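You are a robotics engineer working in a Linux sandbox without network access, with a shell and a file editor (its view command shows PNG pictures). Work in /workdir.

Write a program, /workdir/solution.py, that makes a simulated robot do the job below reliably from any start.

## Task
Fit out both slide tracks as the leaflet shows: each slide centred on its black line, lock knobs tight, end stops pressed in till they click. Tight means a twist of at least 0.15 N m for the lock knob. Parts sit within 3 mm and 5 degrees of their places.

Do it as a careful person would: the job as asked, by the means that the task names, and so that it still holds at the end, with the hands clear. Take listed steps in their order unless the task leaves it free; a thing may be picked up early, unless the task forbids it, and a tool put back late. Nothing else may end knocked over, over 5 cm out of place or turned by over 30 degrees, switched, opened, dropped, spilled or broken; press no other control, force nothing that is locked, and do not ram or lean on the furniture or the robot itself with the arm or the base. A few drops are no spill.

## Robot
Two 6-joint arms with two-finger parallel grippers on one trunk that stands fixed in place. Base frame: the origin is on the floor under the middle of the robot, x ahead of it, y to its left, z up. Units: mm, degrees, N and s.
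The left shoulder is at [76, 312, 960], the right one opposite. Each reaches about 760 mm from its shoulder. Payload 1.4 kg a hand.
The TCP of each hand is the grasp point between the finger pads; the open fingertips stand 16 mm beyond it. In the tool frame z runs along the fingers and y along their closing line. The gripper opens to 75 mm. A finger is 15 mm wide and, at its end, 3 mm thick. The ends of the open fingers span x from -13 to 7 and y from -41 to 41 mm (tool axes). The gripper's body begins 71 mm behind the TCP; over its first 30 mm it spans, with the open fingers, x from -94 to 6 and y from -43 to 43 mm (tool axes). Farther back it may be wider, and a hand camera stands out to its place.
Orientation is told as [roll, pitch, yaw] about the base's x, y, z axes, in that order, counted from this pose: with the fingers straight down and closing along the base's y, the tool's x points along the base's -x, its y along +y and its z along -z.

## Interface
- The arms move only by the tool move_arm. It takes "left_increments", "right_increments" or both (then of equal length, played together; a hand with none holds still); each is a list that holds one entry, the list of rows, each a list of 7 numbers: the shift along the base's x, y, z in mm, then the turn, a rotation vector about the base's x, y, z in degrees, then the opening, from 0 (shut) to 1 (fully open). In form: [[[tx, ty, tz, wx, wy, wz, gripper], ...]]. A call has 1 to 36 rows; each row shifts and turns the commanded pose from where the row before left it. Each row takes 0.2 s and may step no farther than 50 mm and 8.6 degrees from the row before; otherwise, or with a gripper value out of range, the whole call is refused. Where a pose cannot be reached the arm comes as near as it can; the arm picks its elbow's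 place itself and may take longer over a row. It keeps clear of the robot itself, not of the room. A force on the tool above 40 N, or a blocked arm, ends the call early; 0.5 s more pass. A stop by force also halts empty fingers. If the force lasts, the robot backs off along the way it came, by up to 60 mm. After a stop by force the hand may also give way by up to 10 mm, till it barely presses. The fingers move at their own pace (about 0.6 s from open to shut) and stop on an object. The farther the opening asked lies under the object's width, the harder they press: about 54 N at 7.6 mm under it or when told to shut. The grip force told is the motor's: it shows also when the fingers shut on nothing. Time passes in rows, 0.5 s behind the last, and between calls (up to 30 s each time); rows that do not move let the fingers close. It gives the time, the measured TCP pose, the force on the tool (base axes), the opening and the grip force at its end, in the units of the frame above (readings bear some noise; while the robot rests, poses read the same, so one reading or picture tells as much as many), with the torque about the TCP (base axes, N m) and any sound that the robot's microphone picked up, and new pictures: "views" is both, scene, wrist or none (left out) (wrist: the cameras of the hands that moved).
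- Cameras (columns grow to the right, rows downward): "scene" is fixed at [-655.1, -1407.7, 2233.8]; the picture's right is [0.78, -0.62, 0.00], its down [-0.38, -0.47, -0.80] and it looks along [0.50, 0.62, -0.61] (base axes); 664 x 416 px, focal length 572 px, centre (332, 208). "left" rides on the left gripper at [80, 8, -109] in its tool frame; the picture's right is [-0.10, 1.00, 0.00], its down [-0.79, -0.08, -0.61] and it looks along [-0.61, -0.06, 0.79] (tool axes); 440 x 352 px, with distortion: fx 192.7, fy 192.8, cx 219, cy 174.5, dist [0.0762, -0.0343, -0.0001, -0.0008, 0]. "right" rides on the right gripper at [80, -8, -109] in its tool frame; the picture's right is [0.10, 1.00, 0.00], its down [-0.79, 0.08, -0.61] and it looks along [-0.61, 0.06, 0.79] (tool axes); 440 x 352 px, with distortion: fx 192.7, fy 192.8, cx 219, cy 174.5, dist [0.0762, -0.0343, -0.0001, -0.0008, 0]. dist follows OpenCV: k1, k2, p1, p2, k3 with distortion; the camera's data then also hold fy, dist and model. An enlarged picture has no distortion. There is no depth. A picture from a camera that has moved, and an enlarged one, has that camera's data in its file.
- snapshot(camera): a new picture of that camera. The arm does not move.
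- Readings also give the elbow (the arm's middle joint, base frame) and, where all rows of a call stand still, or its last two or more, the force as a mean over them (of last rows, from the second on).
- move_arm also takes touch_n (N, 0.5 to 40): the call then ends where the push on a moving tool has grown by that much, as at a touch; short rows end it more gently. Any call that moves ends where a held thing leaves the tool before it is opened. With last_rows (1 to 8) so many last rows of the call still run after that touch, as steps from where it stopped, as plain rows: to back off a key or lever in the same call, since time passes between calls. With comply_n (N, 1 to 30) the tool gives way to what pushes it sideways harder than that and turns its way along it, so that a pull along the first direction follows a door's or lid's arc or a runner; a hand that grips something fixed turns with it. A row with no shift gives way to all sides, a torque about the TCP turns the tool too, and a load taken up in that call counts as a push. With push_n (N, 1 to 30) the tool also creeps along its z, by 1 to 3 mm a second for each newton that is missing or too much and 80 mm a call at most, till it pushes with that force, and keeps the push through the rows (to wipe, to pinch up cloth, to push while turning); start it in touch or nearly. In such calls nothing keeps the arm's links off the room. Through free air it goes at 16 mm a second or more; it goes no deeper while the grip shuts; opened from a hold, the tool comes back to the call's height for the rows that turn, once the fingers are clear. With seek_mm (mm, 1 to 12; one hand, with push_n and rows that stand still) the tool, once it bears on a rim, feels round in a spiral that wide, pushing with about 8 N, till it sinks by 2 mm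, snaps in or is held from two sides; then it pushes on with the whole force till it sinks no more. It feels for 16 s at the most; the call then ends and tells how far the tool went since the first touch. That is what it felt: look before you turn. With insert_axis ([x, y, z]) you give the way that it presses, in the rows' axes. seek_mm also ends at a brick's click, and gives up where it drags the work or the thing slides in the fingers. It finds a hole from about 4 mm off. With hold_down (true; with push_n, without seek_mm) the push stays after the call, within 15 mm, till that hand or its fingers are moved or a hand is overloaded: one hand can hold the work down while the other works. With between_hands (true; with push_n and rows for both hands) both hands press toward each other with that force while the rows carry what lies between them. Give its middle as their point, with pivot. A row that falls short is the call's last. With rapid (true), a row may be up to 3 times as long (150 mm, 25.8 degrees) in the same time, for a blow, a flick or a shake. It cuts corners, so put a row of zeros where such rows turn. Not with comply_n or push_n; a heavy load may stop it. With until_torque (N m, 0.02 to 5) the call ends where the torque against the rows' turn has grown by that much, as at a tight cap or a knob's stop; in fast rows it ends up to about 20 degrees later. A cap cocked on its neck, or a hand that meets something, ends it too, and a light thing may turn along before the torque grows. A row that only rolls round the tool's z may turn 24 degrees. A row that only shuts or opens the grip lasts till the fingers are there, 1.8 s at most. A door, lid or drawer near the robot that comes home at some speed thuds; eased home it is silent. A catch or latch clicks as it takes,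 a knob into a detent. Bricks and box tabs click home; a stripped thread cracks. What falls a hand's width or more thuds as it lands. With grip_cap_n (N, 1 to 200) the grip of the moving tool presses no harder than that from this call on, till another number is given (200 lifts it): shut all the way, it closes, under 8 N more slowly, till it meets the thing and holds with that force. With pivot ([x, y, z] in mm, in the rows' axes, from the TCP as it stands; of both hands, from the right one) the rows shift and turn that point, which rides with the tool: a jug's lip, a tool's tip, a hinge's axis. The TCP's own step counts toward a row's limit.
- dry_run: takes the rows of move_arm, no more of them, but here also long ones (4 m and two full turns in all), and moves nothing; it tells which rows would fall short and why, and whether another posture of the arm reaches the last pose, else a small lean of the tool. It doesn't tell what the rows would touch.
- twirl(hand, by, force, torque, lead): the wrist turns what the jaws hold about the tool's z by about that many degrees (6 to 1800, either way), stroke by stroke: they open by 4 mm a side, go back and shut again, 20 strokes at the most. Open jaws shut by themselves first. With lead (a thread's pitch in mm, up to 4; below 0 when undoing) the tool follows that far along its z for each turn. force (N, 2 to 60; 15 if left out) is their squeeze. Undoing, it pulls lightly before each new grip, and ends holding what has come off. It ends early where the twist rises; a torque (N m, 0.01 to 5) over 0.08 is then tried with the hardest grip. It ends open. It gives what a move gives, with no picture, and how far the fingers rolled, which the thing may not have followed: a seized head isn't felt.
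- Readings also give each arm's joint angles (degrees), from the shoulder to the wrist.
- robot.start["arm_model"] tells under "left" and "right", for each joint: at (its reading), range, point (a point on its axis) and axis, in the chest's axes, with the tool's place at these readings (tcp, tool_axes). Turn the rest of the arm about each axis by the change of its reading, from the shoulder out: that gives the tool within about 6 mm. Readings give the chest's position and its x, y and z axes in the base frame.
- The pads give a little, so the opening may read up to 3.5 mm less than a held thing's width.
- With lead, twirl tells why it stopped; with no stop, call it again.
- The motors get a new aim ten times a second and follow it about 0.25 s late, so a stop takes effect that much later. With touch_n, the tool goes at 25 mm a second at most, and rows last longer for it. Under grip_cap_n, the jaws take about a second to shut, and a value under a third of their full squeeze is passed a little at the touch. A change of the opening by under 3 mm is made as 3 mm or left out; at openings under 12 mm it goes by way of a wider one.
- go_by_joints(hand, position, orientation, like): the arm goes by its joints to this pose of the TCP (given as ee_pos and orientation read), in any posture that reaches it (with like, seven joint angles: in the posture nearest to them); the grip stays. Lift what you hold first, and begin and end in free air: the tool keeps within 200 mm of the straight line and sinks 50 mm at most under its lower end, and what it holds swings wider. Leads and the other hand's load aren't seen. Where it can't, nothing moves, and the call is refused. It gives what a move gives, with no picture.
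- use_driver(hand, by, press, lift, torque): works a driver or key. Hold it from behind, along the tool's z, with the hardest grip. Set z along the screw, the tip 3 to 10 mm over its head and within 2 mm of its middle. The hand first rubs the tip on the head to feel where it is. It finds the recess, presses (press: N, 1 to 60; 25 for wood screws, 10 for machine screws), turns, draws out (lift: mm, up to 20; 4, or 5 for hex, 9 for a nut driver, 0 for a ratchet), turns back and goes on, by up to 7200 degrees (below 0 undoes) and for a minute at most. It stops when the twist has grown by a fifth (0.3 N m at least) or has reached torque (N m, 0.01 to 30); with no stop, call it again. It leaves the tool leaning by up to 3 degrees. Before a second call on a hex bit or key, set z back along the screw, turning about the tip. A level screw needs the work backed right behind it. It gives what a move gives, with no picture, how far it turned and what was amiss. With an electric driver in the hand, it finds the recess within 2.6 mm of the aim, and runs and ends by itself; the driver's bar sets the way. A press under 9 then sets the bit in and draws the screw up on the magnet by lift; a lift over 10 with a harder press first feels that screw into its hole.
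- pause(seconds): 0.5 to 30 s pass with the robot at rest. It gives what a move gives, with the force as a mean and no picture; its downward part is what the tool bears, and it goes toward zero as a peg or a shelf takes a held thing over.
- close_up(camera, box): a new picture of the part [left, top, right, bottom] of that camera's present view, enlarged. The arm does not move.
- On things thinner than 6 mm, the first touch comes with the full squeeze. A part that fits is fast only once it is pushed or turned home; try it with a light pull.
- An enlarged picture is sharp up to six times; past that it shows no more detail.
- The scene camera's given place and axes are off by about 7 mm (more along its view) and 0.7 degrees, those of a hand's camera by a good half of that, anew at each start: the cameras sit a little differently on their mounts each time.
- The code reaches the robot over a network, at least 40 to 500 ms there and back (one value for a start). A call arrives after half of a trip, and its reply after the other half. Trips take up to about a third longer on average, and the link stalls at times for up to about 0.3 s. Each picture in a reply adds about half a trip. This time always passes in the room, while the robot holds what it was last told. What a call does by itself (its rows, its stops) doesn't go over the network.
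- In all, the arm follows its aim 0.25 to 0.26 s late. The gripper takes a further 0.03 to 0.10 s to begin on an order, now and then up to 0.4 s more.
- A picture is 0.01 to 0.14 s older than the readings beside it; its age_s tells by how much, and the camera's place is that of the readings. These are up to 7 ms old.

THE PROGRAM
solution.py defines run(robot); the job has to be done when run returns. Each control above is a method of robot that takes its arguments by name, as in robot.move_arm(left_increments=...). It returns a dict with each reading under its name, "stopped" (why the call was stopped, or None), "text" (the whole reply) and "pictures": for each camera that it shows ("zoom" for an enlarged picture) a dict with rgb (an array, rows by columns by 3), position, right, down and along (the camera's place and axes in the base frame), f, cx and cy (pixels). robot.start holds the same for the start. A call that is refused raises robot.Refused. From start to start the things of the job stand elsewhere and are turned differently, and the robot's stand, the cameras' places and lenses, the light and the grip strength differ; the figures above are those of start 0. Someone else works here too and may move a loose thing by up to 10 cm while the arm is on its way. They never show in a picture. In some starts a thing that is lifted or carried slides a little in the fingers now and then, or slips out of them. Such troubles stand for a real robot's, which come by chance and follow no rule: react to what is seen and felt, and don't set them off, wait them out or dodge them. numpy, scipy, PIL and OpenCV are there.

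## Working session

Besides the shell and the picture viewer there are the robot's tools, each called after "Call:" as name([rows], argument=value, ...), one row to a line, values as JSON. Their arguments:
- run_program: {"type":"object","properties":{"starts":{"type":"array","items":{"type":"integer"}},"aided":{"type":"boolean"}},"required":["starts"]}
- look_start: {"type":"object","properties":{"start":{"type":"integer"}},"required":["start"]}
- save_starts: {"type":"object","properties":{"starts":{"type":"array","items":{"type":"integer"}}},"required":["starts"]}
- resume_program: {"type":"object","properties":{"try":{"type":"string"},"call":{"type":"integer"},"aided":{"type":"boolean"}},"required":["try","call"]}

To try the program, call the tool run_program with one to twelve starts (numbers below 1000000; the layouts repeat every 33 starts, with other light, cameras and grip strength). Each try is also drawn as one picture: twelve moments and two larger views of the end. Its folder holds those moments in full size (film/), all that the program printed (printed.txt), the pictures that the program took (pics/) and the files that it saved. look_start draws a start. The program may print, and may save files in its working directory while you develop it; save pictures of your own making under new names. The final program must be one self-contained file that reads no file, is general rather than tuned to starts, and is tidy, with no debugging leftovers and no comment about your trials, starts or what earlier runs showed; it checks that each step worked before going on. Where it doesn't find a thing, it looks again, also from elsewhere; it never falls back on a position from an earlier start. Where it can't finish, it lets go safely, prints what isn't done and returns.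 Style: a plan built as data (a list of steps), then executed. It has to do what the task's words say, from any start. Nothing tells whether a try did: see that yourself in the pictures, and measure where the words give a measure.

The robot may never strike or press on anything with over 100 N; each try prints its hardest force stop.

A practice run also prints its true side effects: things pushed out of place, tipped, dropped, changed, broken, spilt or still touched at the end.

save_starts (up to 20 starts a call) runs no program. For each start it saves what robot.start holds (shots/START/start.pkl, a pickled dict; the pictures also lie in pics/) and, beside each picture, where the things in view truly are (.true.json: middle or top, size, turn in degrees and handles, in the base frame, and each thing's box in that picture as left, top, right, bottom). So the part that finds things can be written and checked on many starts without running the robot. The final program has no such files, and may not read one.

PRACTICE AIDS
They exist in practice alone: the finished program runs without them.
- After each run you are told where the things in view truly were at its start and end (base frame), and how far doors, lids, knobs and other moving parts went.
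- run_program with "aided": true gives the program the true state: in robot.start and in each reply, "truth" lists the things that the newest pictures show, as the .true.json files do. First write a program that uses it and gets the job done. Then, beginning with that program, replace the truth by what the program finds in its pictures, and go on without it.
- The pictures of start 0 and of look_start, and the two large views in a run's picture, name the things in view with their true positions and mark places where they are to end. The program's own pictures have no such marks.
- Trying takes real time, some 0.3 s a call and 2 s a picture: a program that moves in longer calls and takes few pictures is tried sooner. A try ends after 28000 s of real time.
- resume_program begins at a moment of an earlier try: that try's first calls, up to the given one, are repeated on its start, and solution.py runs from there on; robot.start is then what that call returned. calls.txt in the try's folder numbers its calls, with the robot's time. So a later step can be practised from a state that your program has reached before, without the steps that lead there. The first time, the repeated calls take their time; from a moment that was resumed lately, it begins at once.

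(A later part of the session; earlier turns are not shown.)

```bash
cd /workdir && ls && cat build.sh && wc -l src/*.py && ls runs | tail -15 && cat tmp/sh.sh
```

```text
build.sh
dev.txt
exp
old
pics
runs
shots
solution.py
src
start0
tmp
#!/bin/bash
# build.sh [exp files...] : no args = final program
cd /workdir; cat src/[a-z]_*.py $(for f in "$@"; do echo exp/$f.py; done) > solution.py; python -c "import solution" && wc -l solution.py; rm -rf __pycache__
   120 src/a_geom.py
   298 src/b_vision.py
   136 src/c_models.py
   241 src/d_arm.py
   531 src/e_bench.py
   157 src/f_plan.py
   243 src/g_hands.py
   429 src/h_fit.py
    69 src/z_run.py
  2224 total
039_start44
039_start46
039_start48
039_start72
039_start74
039_start75
039_start83
040_start100
040_start115
040_start71
040_start76
040_start78
040_start79
040_start84
040_start99
#!/bin/bash
# sh.sh run from to [grep -v pattern]
awk -v a=${2:-0} -v b=${3:-99999} '{n=$1+0} /^ *[0-9]+ /{cur=n} cur>=a && cur<=b' /workdir/runs/$1/dev.txt | grep -Ev "${4:-NOTHING}|^ +~|^    [a-z]|File .*in w$|match ->| note | settle |SAVED|^ *[0-9]+ +\} -> None *$| RAISED " | sed -E 's/ +/ /g; s/\[ /[/g; s/ \]/]/g; s/ dq\[[^]]*\]//; s/-> None//; s/drive -> True/dr/; s/ t[0-9.]+ n[0-9]+ / /; s/locate (\w+) <[^>]*> [^>]*-> /loc \1 /; s/\[real [0-9]+\]//; s/-0\.([] ])/0\1/g; s/\.([] ])/\1/g; s/ T-?[0-9.]+$//; s/grip_cap_n=//' | { [ -z "$Q" ] && sed -E 's/ q\[[^]]*\]//' || cat; } | cut -c1-${W:-150}
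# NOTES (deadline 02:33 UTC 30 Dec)
Develop on layouts 0-19 (+33k); keep layouts 20-32 unseen for final validation.
Leaflet: 1) 2 stops at lettered (+y) end, pressed down onto track (peg in hole) 2) snap slides from -y end 3) hinge cars (ears toward +y, boss toward -y)
4) red eye slide far(PORT) track, green near(STARBOARD) 5) knobs into car bosses 6) 2 stops at -y end. Knobs lie on side; wooden block w/ 2 holes.
Table z=740, board fixed yaw 0, stand shifts. tmp/m.py out cols scale files = montage.
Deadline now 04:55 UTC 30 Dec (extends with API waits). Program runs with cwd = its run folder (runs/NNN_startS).
src/geom.py (FK/IK ok), src/vision.py (Shape/View/fit_shape edge fitter works). tmp/lib.py offline helpers (draw, mont, bundle), tmp/lg.py shots().
Unreachable rows reset the commanded pose -> check IK always. J4 limit 88 limits vertical tool when high.
Pose error = joint offsets + base shift(5-10mm)/tilt(1deg) + cam mount (+backlash .1deg); residual .7mm/.1deg.
Board frame (centre top, z=752): x+-95,y+-230,th12; tracks x=+-48 hw12 z7..12, taper from y141.5 to 150 (hw 9), web hw3 at nose; holes y+-128 r3.5; lines y=-75,0,75 hw2 x+-91; screws (+-83,+-218) r4
slides: L16(hinge31) w17 lips 0..6.2 (inner 6.5) slot to 12.8 (hw12.45) roof 18; snap stud r4 z22-25 cone r8; eye lug +-14x+-5 to z40 hole z29 r6.7; hinge ears x-29.2..-5.4 y4.6..9.5 z44 (hole x-17.5 z33.7 r3.5) boss x18.6 r7.6 z31.5 chamfer r4.3
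stop: x+-12,y+-17, legs inner 12.6 to z12.3, roof 23 (round 2), peg below. knob: pin r3 z0-12, shank r6 ->28, head r12.8 ->42. block 32x90x16 holes +-29 at board+(70,330)
=> slide standing on board can be pushed on rail.
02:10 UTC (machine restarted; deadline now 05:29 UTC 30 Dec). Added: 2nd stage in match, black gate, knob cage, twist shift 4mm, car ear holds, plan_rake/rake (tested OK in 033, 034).
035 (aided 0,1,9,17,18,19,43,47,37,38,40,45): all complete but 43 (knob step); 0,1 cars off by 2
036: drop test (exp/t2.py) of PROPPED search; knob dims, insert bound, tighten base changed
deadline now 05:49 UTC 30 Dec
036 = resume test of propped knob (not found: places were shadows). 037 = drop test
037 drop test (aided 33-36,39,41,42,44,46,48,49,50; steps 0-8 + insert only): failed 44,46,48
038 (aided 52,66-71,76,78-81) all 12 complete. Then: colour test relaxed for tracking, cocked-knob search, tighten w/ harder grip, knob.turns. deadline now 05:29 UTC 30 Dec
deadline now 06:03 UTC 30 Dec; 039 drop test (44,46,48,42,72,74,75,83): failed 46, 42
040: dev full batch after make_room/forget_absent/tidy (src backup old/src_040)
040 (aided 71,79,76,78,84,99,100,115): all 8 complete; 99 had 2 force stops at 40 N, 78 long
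```

```bash
cd /workdir && cat src/a_geom.py src/d_arm.py
```

```text
"""Fits out two slide tracks with end stops, slides and lock knobs, as the leaflet shows.

All places are in the board's frame: origin in the middle of its top, y along the tracks toward the lettering,
z up. Each arm learns its own errors from pictures of the board, and every part is located in the hand's camera
before it is gripped, while it is held and after it is let go. Units: mm, degrees, N.
"""
import itertools
import math
from contextlib import contextmanager
from dataclasses import dataclass, field

import cv2
import numpy as np
from scipy.spatial import ConvexHull
from scipy.spatial.transform import Rotation


# ---------------------------------------------------------------- frames and the arm's kinematics

X, Y, Z = np.eye(3)
inv = np.linalg.inv
norm = np.linalg.norm


def unit(vector):
    return np.asarray(vector, float) / norm(vector)


def rot(vector):
    return cv2.Rodrigues(np.radians(np.asarray(vector, float)))[0]


def rotvec(matrix):
    return Rotation.from_matrix(matrix[:3, :3]).as_rotvec(degrees=True)


def pose(position=(0, 0, 0), rotation=None):
    frame = np.eye(4)
    frame[:3, 3] = position
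    if rotation is not None:
        frame[:3, :3] = rotation
    return frame


def turn(axis, degrees):
    """Frames turned about the x, y or z axis (0, 1, 2)."""
    angle = np.radians(degrees)
    frames = np.tile(np.eye(4), np.shape(angle) + (1, 1))
    a, b = (axis + 1) % 3, (axis + 2) % 3
    frames[..., a, a] = frames[..., b, b] = np.cos(angle)
    frames[..., b, a] = np.sin(angle)
    frames[..., a, b] = -np.sin(angle)
    return frames


def apply(frame, points):
    points = np.asarray(points, float)
    shift = frame[..., None, :3, 3] if points.ndim > 1 else frame[..., :3, 3]
    return points @ frame[..., :3, :3].swapaxes(-1, -2) + shift


def nudged(frame, step):
    """The frame shifted and turned in its own axes."""
    return frame @ pose(step[:3], rot(step[3:]))


def offset(frame, other):
    """The step, in the frame's axes, that takes it to the other one."""
    change = inv(frame) @ other
    return np.concatenate([change[:3, 3], rotvec(change)])


def difference(frame, other):
    """The shift and the turn, in the outer axes, that take a frame to the other one."""
    return np.concatenate([other[:3, 3] - frame[:3, 3], rotvec(other[:3, :3] @ frame[:3, :3].T)])


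def turn_between(a, b):
    """The shortest rotation that takes direction a to direction b."""
    axis = np.cross(unit(a), unit(b))
    sine = norm(axis)
    return np.eye(3) if sine < 1e-9 else rot(axis / sine * math.degrees(math.atan2(sine, unit(a) @ unit(b))))


def heading(vector):
    return math.degrees(math.atan2(vector[1], vector[0]))


TOOL_DOWN = turn(1, 180.0)
SHOULDER = {"left": pose([60, 300, 960]), "right": pose([60, -300, 960])}
SHOULDER_OUT, UPPER_ARM, FOREARM, ELBOW_BEND, WRIST = 20.0, 264.0, 252.2, 13.76, 73.4
WRIST_IN_TOOL = np.array([-44.0, 0.0, -166.9])
LINKS = [(2, pose(), 0.0), (1, pose(X * SHOULDER_OUT), 0.0), (1, pose(Z * UPPER_ARM), -ELBOW_BEND),
         (1, pose(Z * FOREARM), ELBOW_BEND), (0, pose(Z * WRIST), 0.0), (2, pose(), 0.0)]
JOINT_LOW = np.array([-148.0, -88.0, 2.0, -88.0, -88.0, -118.0])
JOINT_HIGH = np.array([148.0, 118.0, 175.0, 88.0, 88.0, 118.0])


def link_frames(joints):
    """The frames behind the six joints and then the tool's, in the shoulder's frame."""
    frames = [pose()]
    for k, (axis, shift, bend) in enumerate(LINKS):
        frames.append(frames[-1] @ shift @ turn(axis, joints[..., k] + bend))
    return frames[1:] + [frames[-1] @ pose(-WRIST_IN_TOOL)]


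def joints_for(tool):
    """The joint angles for tool poses in the shoulder's frame; not a number beyond the arm's length."""
    x, y, z = np.moveaxis(apply(tool, WRIST_IN_TOOL), -1, 0)
    swing = np.arctan2(y, x)
    local = turn(2, -np.degrees(swing)) @ tool
    pitch = np.arctan2(local[..., 0, 2], local[..., 2, 2]) % (2 * np.pi)
    side = -np.arcsin(np.clip(local[..., 1, 2], -1, 1))
    roll = np.arctan2(local[..., 1, 0], local[..., 1, 1])
    out, up = np.hypot(x, y) - SHOULDER_OUT - WRIST * np.sin(pitch), z - WRIST * np.cos(pitch)
    cosine = (out ** 2 + up ** 2 - UPPER_ARM ** 2 - FOREARM ** 2) / (2 * UPPER_ARM * FOREARM)
    bend = np.arccos(np.where(np.abs(cosine) <= 1, cosine, np.nan))
    shoulder = np.arctan2(out, up) - np.arctan2(FOREARM * np.sin(bend), UPPER_ARM + FOREARM * cosine)
    elbow = bend + math.radians(ELBOW_BEND)
    return np.degrees(np.stack([swing, shoulder, elbow, pitch - shoulder - elbow, side, roll], axis=-1))


# ---------------------------------------------------------------- one arm: its errors, its moves and its camera

class Trouble(Exception):
    """Something went other than planned; a new look may mend it."""


JOINT_LAG = np.array([0.25, 0.8, 0.6, 0.45, 0.35, 0.35])
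STIFFNESS = np.radians([80.0, 80.0, 80.0, 10.0, 10.0, 10.0])
ERROR_SIZES = np.array([2.0] * 6 + [30.0] * 3 + [1.5, 1.5, 4.0] + [1.0] * 3 + [0.4] * 3)
POSE_NOISE = spread(0.5, 0.1)


def camera_pose(picture):
    left, _, right = np.linalg.svd(np.array([picture["right"], picture["down"], picture["along"]]).T)
    return pose(picture["position"], left @ right)


def rows_through(aims, pace, grip):
    """The rows of move_arm that lead through these joint angles, at most pace mm each."""
    rows = []
    for start, end in zip(aims, aims[1:]):
        count = int(np.abs(end - start).max() // 8) + 1
        while np.abs(end - start).max() > 1e-6:
            tools = link_frames(np.linspace(start, end, count + 1))[-1]
            steps = np.array([difference(a, b) for a, b in zip(tools, tools[1:])])
            excess = max(norm(steps[:, :3], axis=1).max() / pace, norm(steps[:, 3:], axis=1).max() / min(8.2, pace / 3))
            if excess <= 1:
                rows += [step + [grip] for step in steps.tolist()]
                break
            count = max(count + 1, int(count * excess))
    return rows


class Arm:
    def __init__(self, robot, hand):
        self.robot, self.hand = robot, hand
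        self.side = 1 if hand == "left" else -1
        self.heard = ""
        self.read(robot.start)
        tool = SHOULDER[hand] @ link_frames(self.joints)[-1]
        self.mount = self.told_mount = inv(tool) @ camera_pose(robot.start["pictures"][hand])
        self.base, self.errors, self.mend, self.sightings = SHOULDER[hand], np.zeros(18), pose(), []
        self.aim, self.halt = self.joints, None
        self.lag = np.array([JOINT_LAG, -JOINT_LAG])
        self.opening, self.load, self.held, self.width = OPEN, None, None, 0.0

    def read(self, reply):
        turned = Rotation.from_euler("xyz", reply[self.hand + "_orientation"], degrees=True).as_matrix()
        self.joints = joints_for(inv(SHOULDER[self.hand]) @ pose(reply[self.hand + "_ee_pos"], turned) @ TOOL_DOWN)
        self.gap, self.torque = reply[self.hand + "_finger_gap"], reply[self.hand + "_torque"][2]
        self.heard += str(reply.get("heard") or "")
        self.reply = reply

    # Where the arm truly is. Its errors are six joint offsets, a step of its base and a step of its tool;
    # the mend is what the latest look showed beyond these.

    def frames(self, joints, errors=None):
        base, errors = (self.mend @ self.base, self.errors) if errors is None else (self.base, errors)
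        frames = [nudged(base, errors[6:12]) @ frame for frame in link_frames(joints + errors[:6])]
        return frames[:-1] + [nudged(frames[-1], errors[12:])]

    @property
    def tool(self):
        return self.frames(self.joints)[-1]

    @property
    def camera(self):
        return self.tool @ self.mount

    def solve(self, tools):
        base = nudged(self.mend @ self.base, self.errors[6:12])
        return joints_for(inv(base) @ tools @ inv(nudged(pose(), self.errors[12:]))) - self.errors[:6]

    def strain(self, joints):
        """A cost for being near a joint's limit or full stretch; infinite where there is no room to work."""
        room = np.minimum(joints - JOINT_LOW, JOINT_HIGH - joints).min(-1)
        bend = joints[..., 2] - ELBOW_BEND + min(self.errors[2], 0)
        cost = np.maximum(12 - room, 0) * 0.15 + np.maximum(50 - bend, 0) ** 2 / 300 + np.maximum(bend - 125, 0) * 0.1
        return np.where((room > 3) & (bend > 14), cost, np.inf)

    def headroom(self, terrain, joints, gaps, load=None, margin=0):
        """How far the arm could sink from each of these postures, with the load's points (tool axes) in the hand."""
        frames = self.frames(joints)
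        tool = frames[-1]
        aside = (tool[:, :3, 1] * np.reshape(gaps, (-1, 1)) / 2)[:, None]
        groups = [(apply(tool, points * [1, s, 1]) + s * aside, radius)
                  for points, radius in ((TIP_POINTS, 2), (FINGER_POINTS, 6)) for s in SIDES]
        groups += [(apply(tool, PALM_POINTS), 8), (apply(tool, BOOM_POINTS), 12), (apply(tool, CAMERA_POINTS), 18),
                   (apply(frames[5], [(0, 0, 50), (0, 0, 0)]), 36), (apply(frames[3], [(0, 0, 0), (70, 0, 73)]), 44),
                   (apply(frames[2], [(0, 0, 130), (0, 0, 190)]), 44)]
        if load is not None:
            groups.append((apply(tool, load), 2))
        return np.min([terrain.headroom(points, radius, margin) for points, radius in groups], axis=0)

    # Learning the errors from pictures.

    def learn(self):
        """Fits the errors to all sightings: (joints, the camera's pose as seen, its covariance)."""
        joints = np.array([sighting[0] for sighting in self.sightings])
        back = inv(np.array([sighting[1] for sighting in self.sightings]))
        weights = np.linalg.cholesky(inv(np.array([sighting[2] for sighting in self.sightings]) + POSE_NOISE))

        def misses(errors):
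            change = back @ self.frames(joints, errors)[-1] @ self.mount
            steps = np.hstack([change[:, :3, 3], Rotation.from_matrix(change[:, :3, :3]).as_rotvec(degrees=True)])
            return np.einsum("nij,ni->nj", weights, steps)

        for _ in range(4):
            miss = misses(self.errors)
            trust = np.repeat(1 / (1 + (miss ** 2).sum(1) / 25), 6)
            slope = np.array([(misses(self.errors + 0.01 * step) - miss).ravel() / 0.01 for step in np.eye(18)])
            self.information = (slope * trust) @ slope.T + np.diag(ERROR_SIZES ** -2)
            self.errors = self.errors - np.linalg.solve(
                self.information, (slope * trust) @ miss.ravel() + self.errors / ERROR_SIZES ** 2)
        self.mend = pose()

    def doubt(self):
        """The covariance of the camera's present pose, in its own axes."""
        cameras = [self.frames(self.joints, self.errors + 0.01 * step)[-1] @ self.mount for step in np.eye(19, 18)]
        slope = np.array([offset(cameras[-1], camera) / 0.01 for camera in cameras[:-1]])
        return slope.T @ inv(self.information) @ slope + POSE_NOISE

    def find_fingers(self):
        """Finds how the camera sits on the gripper from the outline of the open and the shut fingers."""
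        anchor, covariance = inv(self.told_mount), spread(4, 0.35)
        frame = anchor
        for gap in (SHUT, OPEN):
            self.grip(max(gap, 0))
            view, edges = self.picture((120, 110, 320, 270), covered=False), finger_edges(gap)
            if gap == SHUT:
                frame = view.best_swing(edges, frame, 30)[0] @ frame
            fit = fit_shape([view], edges, frame, covariance, (10, 7, 4, 2, 2), anchor)
            if fit.score < 0.55:
                return False
            anchor = frame = fit.frame
            covariance = inv(inv(covariance) + fit.information) + spread(0.1, 0.02)
        self.mount = inv(frame)
        return True

    def picture(self, area=FULL_PICTURE, covered=True):
        picture = self.robot.close_up(camera=self.hand, box=[float(edge) for edge in area])["pictures"]["zoom"]
        self.joints = joints_for(inv(SHOULDER[self.hand]) @ camera_pose(picture) @ inv(self.told_mount))
        return View(picture, [(shape, inv(self.mount) @ frame) for shape, frame in gripper(self.gap) if covered])

    def close_up(self, point, radius):
        """A picture of what lies within the radius of a point."""
        x, y, depth = apply(inv(self.camera), point)
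        depth = max(depth, 40.0)
        half = np.clip(193 * radius * math.hypot(x, y, depth) / depth ** 2, 30, 176) * np.array([1.25, 1])
        middle = np.clip(np.array([x, y]) / depth * 193 + (219, 174.5), half, FULL_PICTURE[2:] - half)
        return self.picture([*(middle - half), *(middle + half)])

    # Moving. Each joint comes to rest short of its aim, so the aims lie that much beyond the goals.

    def send(self, rows, **options):
        for first in range(0, len(rows), 36):
            reply = self.robot.move_arm(**{self.hand + "_increments": [rows[first:first + 36]]}, **options)
            self.read(reply)
            if reply["stopped"] or any("out of reach" in key for key in reply):
                self.halt = reply["stopped"] or "out of reach"
                self.get_in_step()
                return False
        return True

    def still(self, count=1):
        return [[0.0] * 6 + [self.opening / OPEN]] * count

    def grip(self, opening, **options):
        self.opening = float(np.clip(opening, 0, OPEN))
        return self.send(self.still(2), **options)

    def get_in_step(self):
        """Sets the robot's aim, which is unknown at first and after a call that ended early, to where the arm is."""
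        tool = SHOULDER[self.hand] @ link_frames(self.joints)[-1] @ TOOL_DOWN
        turned = Rotation.from_matrix(tool[:3, :3]).as_euler("xyz", degrees=True)
        self.aim = self.joints
        try:
            self.read(self.robot.go_by_joints(hand=self.hand, position=tool[:3, 3].tolist(),
                                              orientation=turned.tolist(),
                                              like=list(self.reply[self.hand + "_joint angles"])))
        except self.robot.Refused:
            pass

    def drive(self, path, pace=40.0, free=True, winds=None, hold=1, **options):
        """Goes through a list of postures, and in free air learns how far each joint stays behind its aim.

        Winds are added to the aims, to press on something.
        """
        if not np.isfinite(path).all():
            raise Trouble("a place is out of reach")
        aims, here, start = [self.aim], self.joints, self.joints
        for goal, wind in zip(path, np.zeros(np.shape(path)) if winds is None else winds):
            step = goal - here
            lag = self.lag.mean(0) + (self.lag[0] - self.lag[1]) / 2 * np.clip(step / 0.12, -1, 1)
            if winds is None and np.abs(here + lag - aims[-1]).max() > 0.3 and np.abs(step).max() > 0.6:
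                aims.append(here + lag)
            aims.append(goal + lag + wind)
            here = goal
        aims = np.clip(aims, JOINT_LOW + [0, 0, 16, 0, 0, 0], JOINT_HIGH)
        rows = rows_through(aims, pace, self.opening / OPEN)
        if rows and norm(rows[-1][:3]) > 4 and winds is None:
            rows[-1:] = [[share * step for step in rows[-1][:6]] + rows[-1][6:] for share in (0.55, 0.3, 0.15)]
        self.aim = aims[-1]
        if not self.send(rows + self.still(hold), **options):
            return False
        if free:
            moved = np.array([np.minimum(way * step, way * (self.joints - start)) > 0.5 for way in SIDES])
            self.lag += 0.15 * moved * np.clip(self.aim - self.joints - self.lag, -1, 1)
        return True

    def glide(self, goal, pace=15.0, free=True, **options):
        """Takes the tool to a pose in a straight line."""
        start = self.tool
        step = difference(start, goal)
        shares = np.linspace(0, 1, int(max(norm(step[:3]) / 30, norm(step[3:]) / 8)) + 2)[1:]
        tools = np.array([pose(start[:3, 3] + s * step[:3], rot(s * step[3:]) @ start[:3, :3]) for s in shares])
        if not self.drive(self.solve(tools), pace, free, **options):
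            raise Trouble(f"the {self.hand} arm was stopped: {self.halt}")

    def wind_up(self, joints, force, point, torque=(0, 0, 0)):
        """How far the joints' aims must lie beyond a posture for a point of the tool to exert a force and a torque."""
        frames = self.frames(joints)
        lever = apply(frames[-1], point) - np.array([frame[:3, 3] for frame in frames[:-1]])
        axes = np.array([frame[:3, axis] for frame, (axis, _, _) in zip(frames, LINKS)])
        return (axes * (np.cross(lever / 1000, force) + torque)).sum(1) / STIFFNESS

    def bear(self, steps, point, pace=8.0, hold=1):
        """Goes through (tool pose, force) steps in touch with the work. The forces act at a point of the tool."""
        path = self.solve(np.array([tool for tool, _ in steps]))
        winds = [self.wind_up(joints, force, point) for joints, (_, force) in zip(path, steps)]
        return self.drive(path, pace, False, winds, hold)

    def settle(self, goal, tolerance, point=PAD, tries=6):
        """Glides to a pose and corrects till a point of the tool is within the tolerance (per axis) of its place."""
        for _ in range(tries):
            self.glide(goal)
            if (np.abs(apply(goal, point) - apply(self.tool, point)) <= tolerance).all():
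                return True
        return False
```

```bash
cd /workdir && cat src/f_plan.py src/g_hands.py
```

```text
# ---------------------------------------------------------------- choosing the hand, the grip and the stages

JAW_ROOM, STAGE_COST = 14.0, 3.5
REACHES = [(0, JAW_ROOM, 0.0), (-3, 8, 1.5), (-3, 32, 2.5)]


@dataclass
class Carry:
    """One pick and place. Pick and grip are the tool in the part's axes before and after the jaws have shut."""
    arm: Arm
    pick: np.ndarray
    opening: float
    grip: np.ndarray
    width: float
    target: np.ndarray
    final: bool


def swivelled(frame, grips, degrees):
    """The grips turned about the vertical through their pads, on a part with this pose."""
    pads = np.tile(np.eye(4), (len(grips), 1, 1))
    pads[:, :3, 3] = apply(frame @ grips, PAD)
    return inv(frame) @ pads @ turn(2, degrees) @ inv(pads) @ frame @ grips


def ways_to_pick(part):
    """Variants of all grips as (picks, openings, grips, added costs).

    A knob can be taken at any roll about its axis; a skewed pick may turn the part as the jaws shut. Where room is
    short, the fingers reach less deep and open less wide; a part that lies far askew needs them wide open.
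    """
    kind, rolls, skews = part.kind, (0,), (0, -12, 12, -24, 24, -36, 36, -48, 48)
    if kind is LOCK_KNOB:
        rolls, skews = (range(0, 360, 15), (0,)) if abs(part.frame[2, 2]) > 0.9 else ((0, -15, 15, -30, 30), skews)
    for roll, skew, (depth, room, cost) in itertools.product(rolls, skews, REACHES):
        grips = kind.grips @ pose(depth * Z)
        slant = math.radians(abs(skew))
        least = kind.widths / math.cos(slant) + 15 * math.tan(slant)
        cost += abs(skew) / 6 + abs(roll) / 30 * (len(skews) > 1) + 4 * (kind.widths > 13) * (abs(skew) > 30)
        yield (swivelled(part.frame, turn(2, roll) @ grips, skew), np.minimum(least + room, OPEN), grips,
               np.where(least < OPEN - 5, cost, np.inf))


def effort(arm, terrain, frames, grips, gaps, hover=HOVER):
    """For each pose of a part and each grip, the cost of working there from above; infinite where it cannot be done."""
    costs = np.full((len(frames), len(grips)), np.inf)
    downward = -frames[:, 2, :3] @ grips[:, :3, 2].T
    i, k = np.nonzero(downward > 0.45)
    tools = frames[i] @ grips[k]
    joints = arm.solve(tools)
    cost = arm.strain(joints) + arm.strain(arm.solve(pose(Z * hover) @ tools)) / 3 + 2 * (1 - downward[i, k])
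    i, k, joints, cost = (array[np.isfinite(cost)] for array in (i, k, joints, cost))
    if len(cost):
        gaps = np.broadcast_to(gaps, len(grips))[k]
        close, wide = (arm.headroom(terrain, joints, gaps, margin=margin) for margin in (2, 7))
        costs[i, k] = cost + np.interp(close, (-4, -1, 1.5), (6, 0.5, 0), left=np.inf) + 0.8 * (wide < close - 3)
    return costs


def stages(terrain, kind, rests, count, step=20):
    """Poses in which a part can be put down for a while, at free places spread over the bench."""
    spots = np.array([(x, y, floor_at((x, y))) for x in range(-200, 300, 20) for y in range(-470, 430, 20)])
    radius = int(norm((kind.shape.corners - kind.shape.middle)[:, :2], axis=1).max()) + 14
    on_edge = (np.abs(spots[:, :2]) > BOARD_HALF - radius + 8).any(1) & (spots[:, 2] == 0)
    before_track = (spots[:, 2] == 0) & (spots[:, 1] < 0)
    spots = spots[(terrain.height(spots, radius) <= spots[:, 2]) & ~on_edge & ~before_track]
    chosen = [norm(spots - (-150, 0, 0), axis=1).argmin()]
    while len(chosen) < count:
        distances = norm(spots[:, None] - spots[chosen], axis=2).min(1)
        chosen.append((distances / (1 + norm(spots - (-120, 0, 0), axis=1) / 250)).argmax())
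    return np.array([pose(spot) @ turn(2, yaw) @ rest
                     for spot in spots[chosen] for rest in rests for yaw in range(0, 360, step)])


def plan_carry(bench, part, goals):
    """The first carry of the cheapest way to one of the goals, or None if no grip takes the part there.

    Picks like those that have failed cost more.
    """
    kind, terrain, cleared = part.kind, bench.terrain(), bench.terrain([part])

    def table(frames):
        gaps = np.minimum(kind.widths + JAW_ROOM, OPEN)
        return np.hstack([effort(arm, cleared, frames, kind.grips, gaps) + kind.costs / 2 for arm in bench.arms])

    picks, openings, grips, costs = (np.array(column) for column in zip(*ways_to_pick(part)))
    here = np.hstack([effort(arm, terrain, part.frame[None], np.vstack(picks), openings.ravel()).reshape(costs.shape)
                      + costs + kind.costs / 2 for arm in bench.arms])
    here += np.repeat([0.0 if arm is bench.busy else 0.5 for arm in bench.arms], len(kind.grips))
    for arm, tool in bench.shunned:
        alike = norm((part.frame @ picks - tool)[..., :3, :3], axis=(2, 3)) < 0.4
        here += 3 * np.hstack([alike & (other is arm) for other in bench.arms])
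    if not np.isfinite(here).any():
        return None
    targets, onward = goals, table(goals)
    onward[:, ~np.tile(kind.serving, 2)] = np.inf
    if not np.isfinite(onward).any():
        raise Trouble(f"the place for the {kind.name} is out of reach")
    if (here.min(0) + onward.min(0)).min() > STAGE_COST + 1:
        rests = kind.rests(False)[:1]
        if kind is not LOCK_KNOB and part.frame[2, 2] < 0.9:
            frames = stages(cleared, kind, rests + kind.rests(True)[:4], 14, step=30)
        else:
            frames = stages(cleared, kind, rests, 26)
        staged, direct = table(frames), onward
        for _ in range(4):
            rest_of_way = (staged + onward.min(0)).min(1, keepdims=True)
            onward = np.vstack([direct, staged + STAGE_COST + rest_of_way])
        targets = np.concatenate([goals, frames])
    totals = here.min(0) + onward + norm(targets[:, :3, 3] - part.middle, axis=1)[:, None] / 2000
    target, choice = np.unravel_index(totals.argmin(), totals.shape)
    if not np.isfinite(totals[target, choice]):
        return None
    arm, index = divmod(choice, len(kind.grips))
    way = here[:, choice].argmin(), index
    return Carry(bench.arms[arm], picks[way], openings[way], grips[way], kind.widths[index], targets[target],
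                 target < len(goals))


RAKES = np.array([turn(2, swing) @ turn(1, -lean) @ turn(2, roll - swing) @ TOOL_DOWN @ pose(-16 * Z)
                  for swing in range(0, 360, 20) for lean in range(10, 61, 10) for roll in range(0, 360, 30)])
RAKE_LENGTH = 40.0


def plan_rake(bench, part):
    """The best stroke of the shut fingertips that takes a part toward the open bench: (arm, first pose, way) or None.

    The tips go down behind some edge of the part if they can, or else just bear on its top.
    """
    kind, corners = part.kind, apply(part.frame, part.kind.shape.corners)
    terrain, cleared, alone = bench.terrain(), bench.terrain([part]), Terrain([(kind.shape, part.frame)])
    summit = np.array([*part.middle[:2], corners[:, 2].max()])
    homeward = unit([-60 - summit[0], math.copysign(340, summit[1]) - summit[1], 0])
    least, best = np.inf, None
    for arm, way in itertools.product(bench.arms, ring((0, 0, 0), RAKE_LENGTH, count=16)):
        swept = corners + way * np.linspace(0, 1, 5)[:, None, None]
        ground = cleared.height(swept, 3)
        if unit(way) @ homeward < 0.3 or (ground > np.maximum(swept[..., 2], ground[0]) + 1).any():
            continue
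        tools = np.vstack([pose(summit - unit(way) * back) @ RAKES
                           for back in np.arange(-kind.radius, kind.radius + 10, 5)])
        tools = tools[np.isfinite(arm.strain(arm.solve(tools)) + arm.strain(arm.solve(pose(way) @ tools)))]
        if not len(tools):
            continue
        sink = np.minimum(arm.headroom(terrain, arm.solve(tools), 0, margin=2),
                          arm.headroom(cleared, arm.solve(pose(way / 2) @ tools), 0, margin=2) - 2)
        tools[:, 2, 3] -= sink
        over, ahead = (alone.headroom(apply(pose(share * way) @ tools, TIP_POINTS[:10]), 2) for share in (0, 0.25))
        costs = np.max([effort(arm, cleared, pose(share * way)[None], tools, 0, 20)[0] for share in (0, 1)], axis=0)
        on_top = np.where(np.maximum(over, ahead) < 0.5, 8, np.inf)
        costs += np.where(ahead < -3, np.interp(-ahead, (3, 10), (4, 0)), on_top)
        costs -= 5 * unit(way) @ homeward
        if costs.min() < least:
            least, best = costs.min(), (arm, tools[costs.argmin()], way)
    return best


# ---------------------------------------------------------------- picking up, carrying and putting down

EMPTY = 2.5
COCKS = [0 * X, *ring((0, 0, 0), 10, X, Z, count=4), *ring((0, 0, 0), 25, X, Z, count=8)]


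class Replan(Trouble):
    """Things are not as the plan took them to be, but they have been seen anew."""


def way_off_rail(part):
    """The level step that takes a part out from under a rail's head, if it lies that near to one."""
    x, y, _ = part.middle
    away = np.array([x - math.copysign(TRACK_X, x), y - np.clip(y, 9 - TRACK_END, TRACK_END - 9), 0])
    return 9 * unit(away) if 10 < norm(away) < 12 + part.kind.radius else 0 * away


class Hands(Bench):
    def see_all(self, arm, point, bent=False):
        """Corrects the arm by the board, seen wide and enlarged about a point. Gives the enlarged view."""
        views = [arm.picture(), arm.close_up(point, 50)]
        self.see_board(arm, views, bent)
        return views[1]

    @contextmanager
    def look_in_touch(self, arm, point):
        """Like see_all while the fingers bear on the work; the arm's bending counts only within the block."""
        mend = arm.mend
        try:
            yield self.see_all(arm, point, bent=True)
        finally:
            arm.mend = mend

    def locate(self, arm, part, view=None, reach=10, sink=2.0):
        """Finds a lying part again near where it was."""
        kind, view = part.kind, view or arm.close_up(part.middle, part.kind.radius + 18)
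        fit = self.match(arm, view, kind, [part.frame], reach, [part], sink, part.propped)
        if fit.score < kind.sure_score + 0.03:
            guesses = self.seats(kind, part.middle, 45)
            if not part.fitted or kind in (END_STOP, LOCK_KNOB):
                level = pose(part.middle * [1, 1, 0] + Z * floor_at(part.middle))
                guesses += [level @ turn(2, yaw) @ rest for rest in kind.rests(False) for yaw in range(0, 360, 15)]
            other = self.match(arm, view, kind, guesses, 22, [part])
            if other.score > kind.sure_score and other.merit > fit.merit:
                fit = other
        if fit.score < kind.least_score:
            return False
        reverse = kind.period == 180 and fit.frame[:3, 0] @ part.frame[:3, 0] < 0
        part.frame = squared_up(kind, fit.frame) @ turn(2, 180 * reverse)
        return True

    def lose(self, arm, part):
        """Forgets a part and seeks it again, first from where the hand is."""
        near = part.middle
        self.parts.remove(part)
        self.scan(arm, TUMBLED, near)
        searchers = sorted(self.arms, key=lambda other: other is not arm)
        for searcher, lie in itertools.product(searchers, (TUMBLED, PROPPED)):
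            self.survey(searcher, lie, near)
        raise Replan(f"the {part.kind.name} was not where it had been")

    def hover(self, arm, tool, height=HOVER):
        self.travel(arm, arm.solve(pose(Z * height) @ tool))

    def see_load(self, arm, view=None, otherwise=()):
        """Finds how the held part sits in the fingers: as it did, in one of the other ways given, or slipped."""
        kind, back = arm.load.kind, inv(arm.mount)
        view = view or arm.close_up(apply(arm.tool @ arm.held, kind.shape.middle), kind.radius + 14)

        def fitted(held, shift, angle):
            covariance = carried(inv(held) @ pose(PAD), spread((shift, 0.5, shift), (angle / 4, angle, angle / 4)))
            return fit_shape([view], kind.shape, back @ held, covariance)

        fit = max([fitted(arm.held, 2.5, 3)] + [fitted(held, 4, 16) for held in otherwise], key=lambda fit: fit.merit)
        if fit.score < kind.sure_score + 0.04:
            starts = [pose(PAD) @ turn(1, tilt) @ pose(rotation=rot(cock)) @ pose(shift * X - PAD) @ arm.held
                      for tilt in range(-60, 61, 10) for cock in COCKS for shift in (0, -6, 6)]
            swings = [(*view.best_swing(kind.shape, back @ start, 32), start) for start in starts]
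            swings.sort(key=lambda item: -item[1])
            slipped = max((fitted(arm.mount @ swing @ back @ start, 5, 16) for swing, _, start in swings[:6]),
                          key=lambda fit: fit.merit)
            if slipped.score > fit.score + 0.12 and slipped.merit > fit.merit:
                fit = slipped
        if fit.score < kind.least_score - 0.04:
            return False
        arm.held = arm.mount @ fit.frame
        return True

    def pick(self, part, carry):
        """Takes a part and lifts it."""
        arm, before = carry.arm, part.frame
        self.take_up(arm, carry.opening)
        self.shunned.append((arm, before @ carry.pick))
        self.hover(arm, before @ carry.pick)
        if not self.locate(arm, part):
            self.shunned.pop()
            self.lose(arm, part)
        tool = part.frame @ carry.pick
        change = difference(before @ carry.pick, tool)
        if norm(change[:3]) > 9 or norm(change[3:]) > 9 or not np.isfinite(arm.solve(tool)).all():
            self.shunned.pop()
            raise Replan(f"the {part.kind.name} lies otherwise than it seemed to")
        arm.glide(pose(Z * 22) @ tool)
        arm.settle(tool, 1.3, tries=4)
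        arm.grip(0)
        skew = difference(tool, part.frame @ carry.grip)[5]
        if not max(carry.width - 5, EMPTY) < arm.gap < min(carry.width + 6 + abs(skew) / 2, carry.opening - 2):
            arm.grip(carry.opening)
            self.withdraw(arm)
            raise Trouble(f"the fingers did not shut on the {part.kind.name}")
        arm.load, arm.held, arm.width, part.propped = part, inv(carry.grip), carry.width, False
        arm.held[[0, 2], 3] += (apply(inv(arm.tool) @ tool, PAD) - PAD)[[0, 2]]
        if way_off_rail(part).any():
            tool = pose(way_off_rail(part)) @ tool
            arm.glide(pose(Z) @ tool, pace=5, free=False)
        if not self.withdraw(arm) and arm.gap > EMPTY:
            arm.glide(tool, free=False)
            self.let_go(arm, carry.opening)
            raise Trouble(f"the {part.kind.name} does not come up")
        self.check_load(arm)
        unturned = swivelled(before, np.array([carry.pick] * 2), np.array([0, skew / 2])) if abs(skew) > 5 else []
        self.see_load(arm, otherwise=[inv(grip) for grip in unturned])
        self.shunned.clear()

    def check_load(self, arm):
        """Tells by the jaws' gap whether the load has fallen, or has sunk till they hold it by a narrower place."""
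        if arm.gap < EMPTY:
            part, arm.load = arm.load, None
            part.frame = arm.tool @ arm.held
            self.lose(arm, part)
        if arm.gap < arm.width - 5:
            sunk = [inv(arm.tool) @ pose(-Z * depth) @ arm.tool @ arm.held for depth in (28, 0, 7, 14, 21, 35)]
            arm.held, arm.width = sunk[0], arm.gap
            self.see_load(arm, otherwise=sunk)

    def cost_of(self, arm, targets):
        """The effort of putting the load at each of these poses, as it now sits in the fingers."""
        return effort(arm, self.terrain(), targets, inv(arm.held)[None], arm.gap + 6, hover=30)[:, 0]

    def bring_over(self, arm, target):
        """Brings the load over a pose and looks at both. Gives the enlarged view, if the pose is on the board."""
        self.hover(arm, target @ inv(arm.held), 30)
        self.check_load(arm)
        view = self.see_all(arm, target[:3, 3] + Z * 15) if floor_at(target[:3, 3]) == 0 else None
        self.see_load(arm, view)
        if not np.isfinite(self.cost_of(arm, pose(Z * 3) @ target[None])):
            raise Trouble(f"the {arm.load.kind.name} has slid in the fingers")
        return view

    def let_go(self, arm, opening):
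        part, arm.load = arm.load, None
        part.frame = squared_up(part.kind, arm.tool @ arm.held)
        arm.grip(opening)
        self.withdraw(arm)
        return part

    def put_down(self, arm, target, tolerance=3.0):
        """Stands the load at a pose, lets go and looks where it is."""
        on_board = self.bring_over(arm, target)
        tool = target @ inv(arm.held)
        arm.settle(pose(Z * 5) @ tool, (tolerance, tolerance, 2), tries=4)
        arm.glide(pose(-Z) @ tool, pace=4, free=False)
        part = self.let_go(arm, arm.gap + JAW_ROOM)
        if not self.locate(arm, part, self.see_all(arm, part.middle) if on_board else None):
            self.lose(arm, part)

    def set_aside(self, arm):
        """Puts the load down at a near free place: upright if it can, else on a side or just as it is held."""
        kind = arm.load.kind
        as_held = resting(kind.shape, pose(rotation=(arm.tool @ arm.held)[:3, :3]))
        for rests in (kind.rests(False)[:1], kind.rests(True), [as_held]):
            targets = stages(self.terrain(), kind, rests, 30)
            costs = self.cost_of(arm, targets) + norm(targets[:, :3, 3] - arm.tool[:3, 3], axis=1) / 150
            if np.isfinite(costs.min()):
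                return self.put_down(arm, targets[costs.argmin()])
        raise Trouble(f"there is no place for the {kind.name}")

    def lower(self, arm):
        """Lowers the load onto whatever is under it and lets go."""
        load = apply(arm.held, arm.load.kind.shape.corners)
        room = arm.headroom(self.terrain(), arm.joints[None], arm.gap, load)[0]
        path = arm.solve(np.array([pose(-Z * share * room) @ arm.tool for share in np.linspace(0, 1, 6)]))
        arm.drive(path[np.isfinite(path).all(1)], pace=10, free=False)
        self.let_go(arm, arm.gap + JAW_ROOM)

    def cheapest(self, frames, tools, gap, part):
        """The arm, and the one of these poses of the tool on a part, that works best along the part's frames."""
        terrain = self.terrain([part])
        costs = np.array([effort(arm, terrain, np.array(frames), tools, gap, 30).max(0) + 0.7 * (arm is not self.busy)
                          for arm in self.arms])
        if not np.isfinite(costs.min()):
            raise Trouble(f"the {part.kind.name} is out of reach")
        arm, index = np.unravel_index(costs.argmin(), costs.shape)
        return self.arms[arm], tools[index]

    def rake(self, part):
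        """Drags or rolls a part that no grip reaches a little way toward the open bench."""
        stroke = plan_rake(self, part)
        if stroke is None:
            return self.make_room(part)
        (arm, start, way), before = stroke, part.middle
        self.take_up(arm, 0)
        self.hover(arm, start, 30)
        if not self.locate(arm, part):
            self.lose(arm, part)
        if norm(part.middle - before) > 8:
            return
        start = pose((part.middle - before) * [1, 1, 0] - 3.5 * Z) @ start
        arm.settle(pose(Z * 14) @ start, 1.5, 16 * Z, tries=3)
        arm.bear([(pose(share * way) @ start, -1.5 * Z) for share in (0, 0.5, 1)], 16 * Z, pace=3)
        arm.glide(pose(0.9 * way) @ start, free=False)
        self.withdraw(arm)
        part.frame = pose(0.6 * way) @ part.frame
        if not self.locate(arm, part, arm.close_up(part.middle, 70), reach=30):
            self.lose(arm, part)

    def make_room(self, part):
        """Takes the nearest loose neighbour away from a part that is hemmed in. With none, it seeks the part anew."""
        others = [other for other in self.parts if other is not part and not other.fitted]
        for other in sorted(others, key=lambda other: norm(other.middle - part.middle)):
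            if norm(other.middle - part.middle) < 130:
                places = stages(self.terrain(), other.kind, other.kind.rests(False)[:1], 20, step=45)
                carry = plan_carry(self, other, places[norm(places[:, :3, 3] - part.middle, axis=1) > 140])
                if carry:
                    self.pick(other, carry)
                    return self.put_down(carry.arm, carry.target)
        self.lose(self.busy, part)

    def fetch(self, part, target):
        """Picks a part in a grip with which it can be put at the target, by way of stages if need be."""
        goals = target @ turn(2, np.arange(0, 360, part.kind.period))
        for _ in range(8):
            carry = plan_carry(self, part, goals)
            if carry is None:
                self.rake(part)
                continue
            self.pick(part, carry)
            if carry.final:
                return carry.arm, carry.target
            self.put_down(carry.arm, carry.target)
        raise Trouble(f"the {part.kind.name} does not come to lie so that it can be taken")
```

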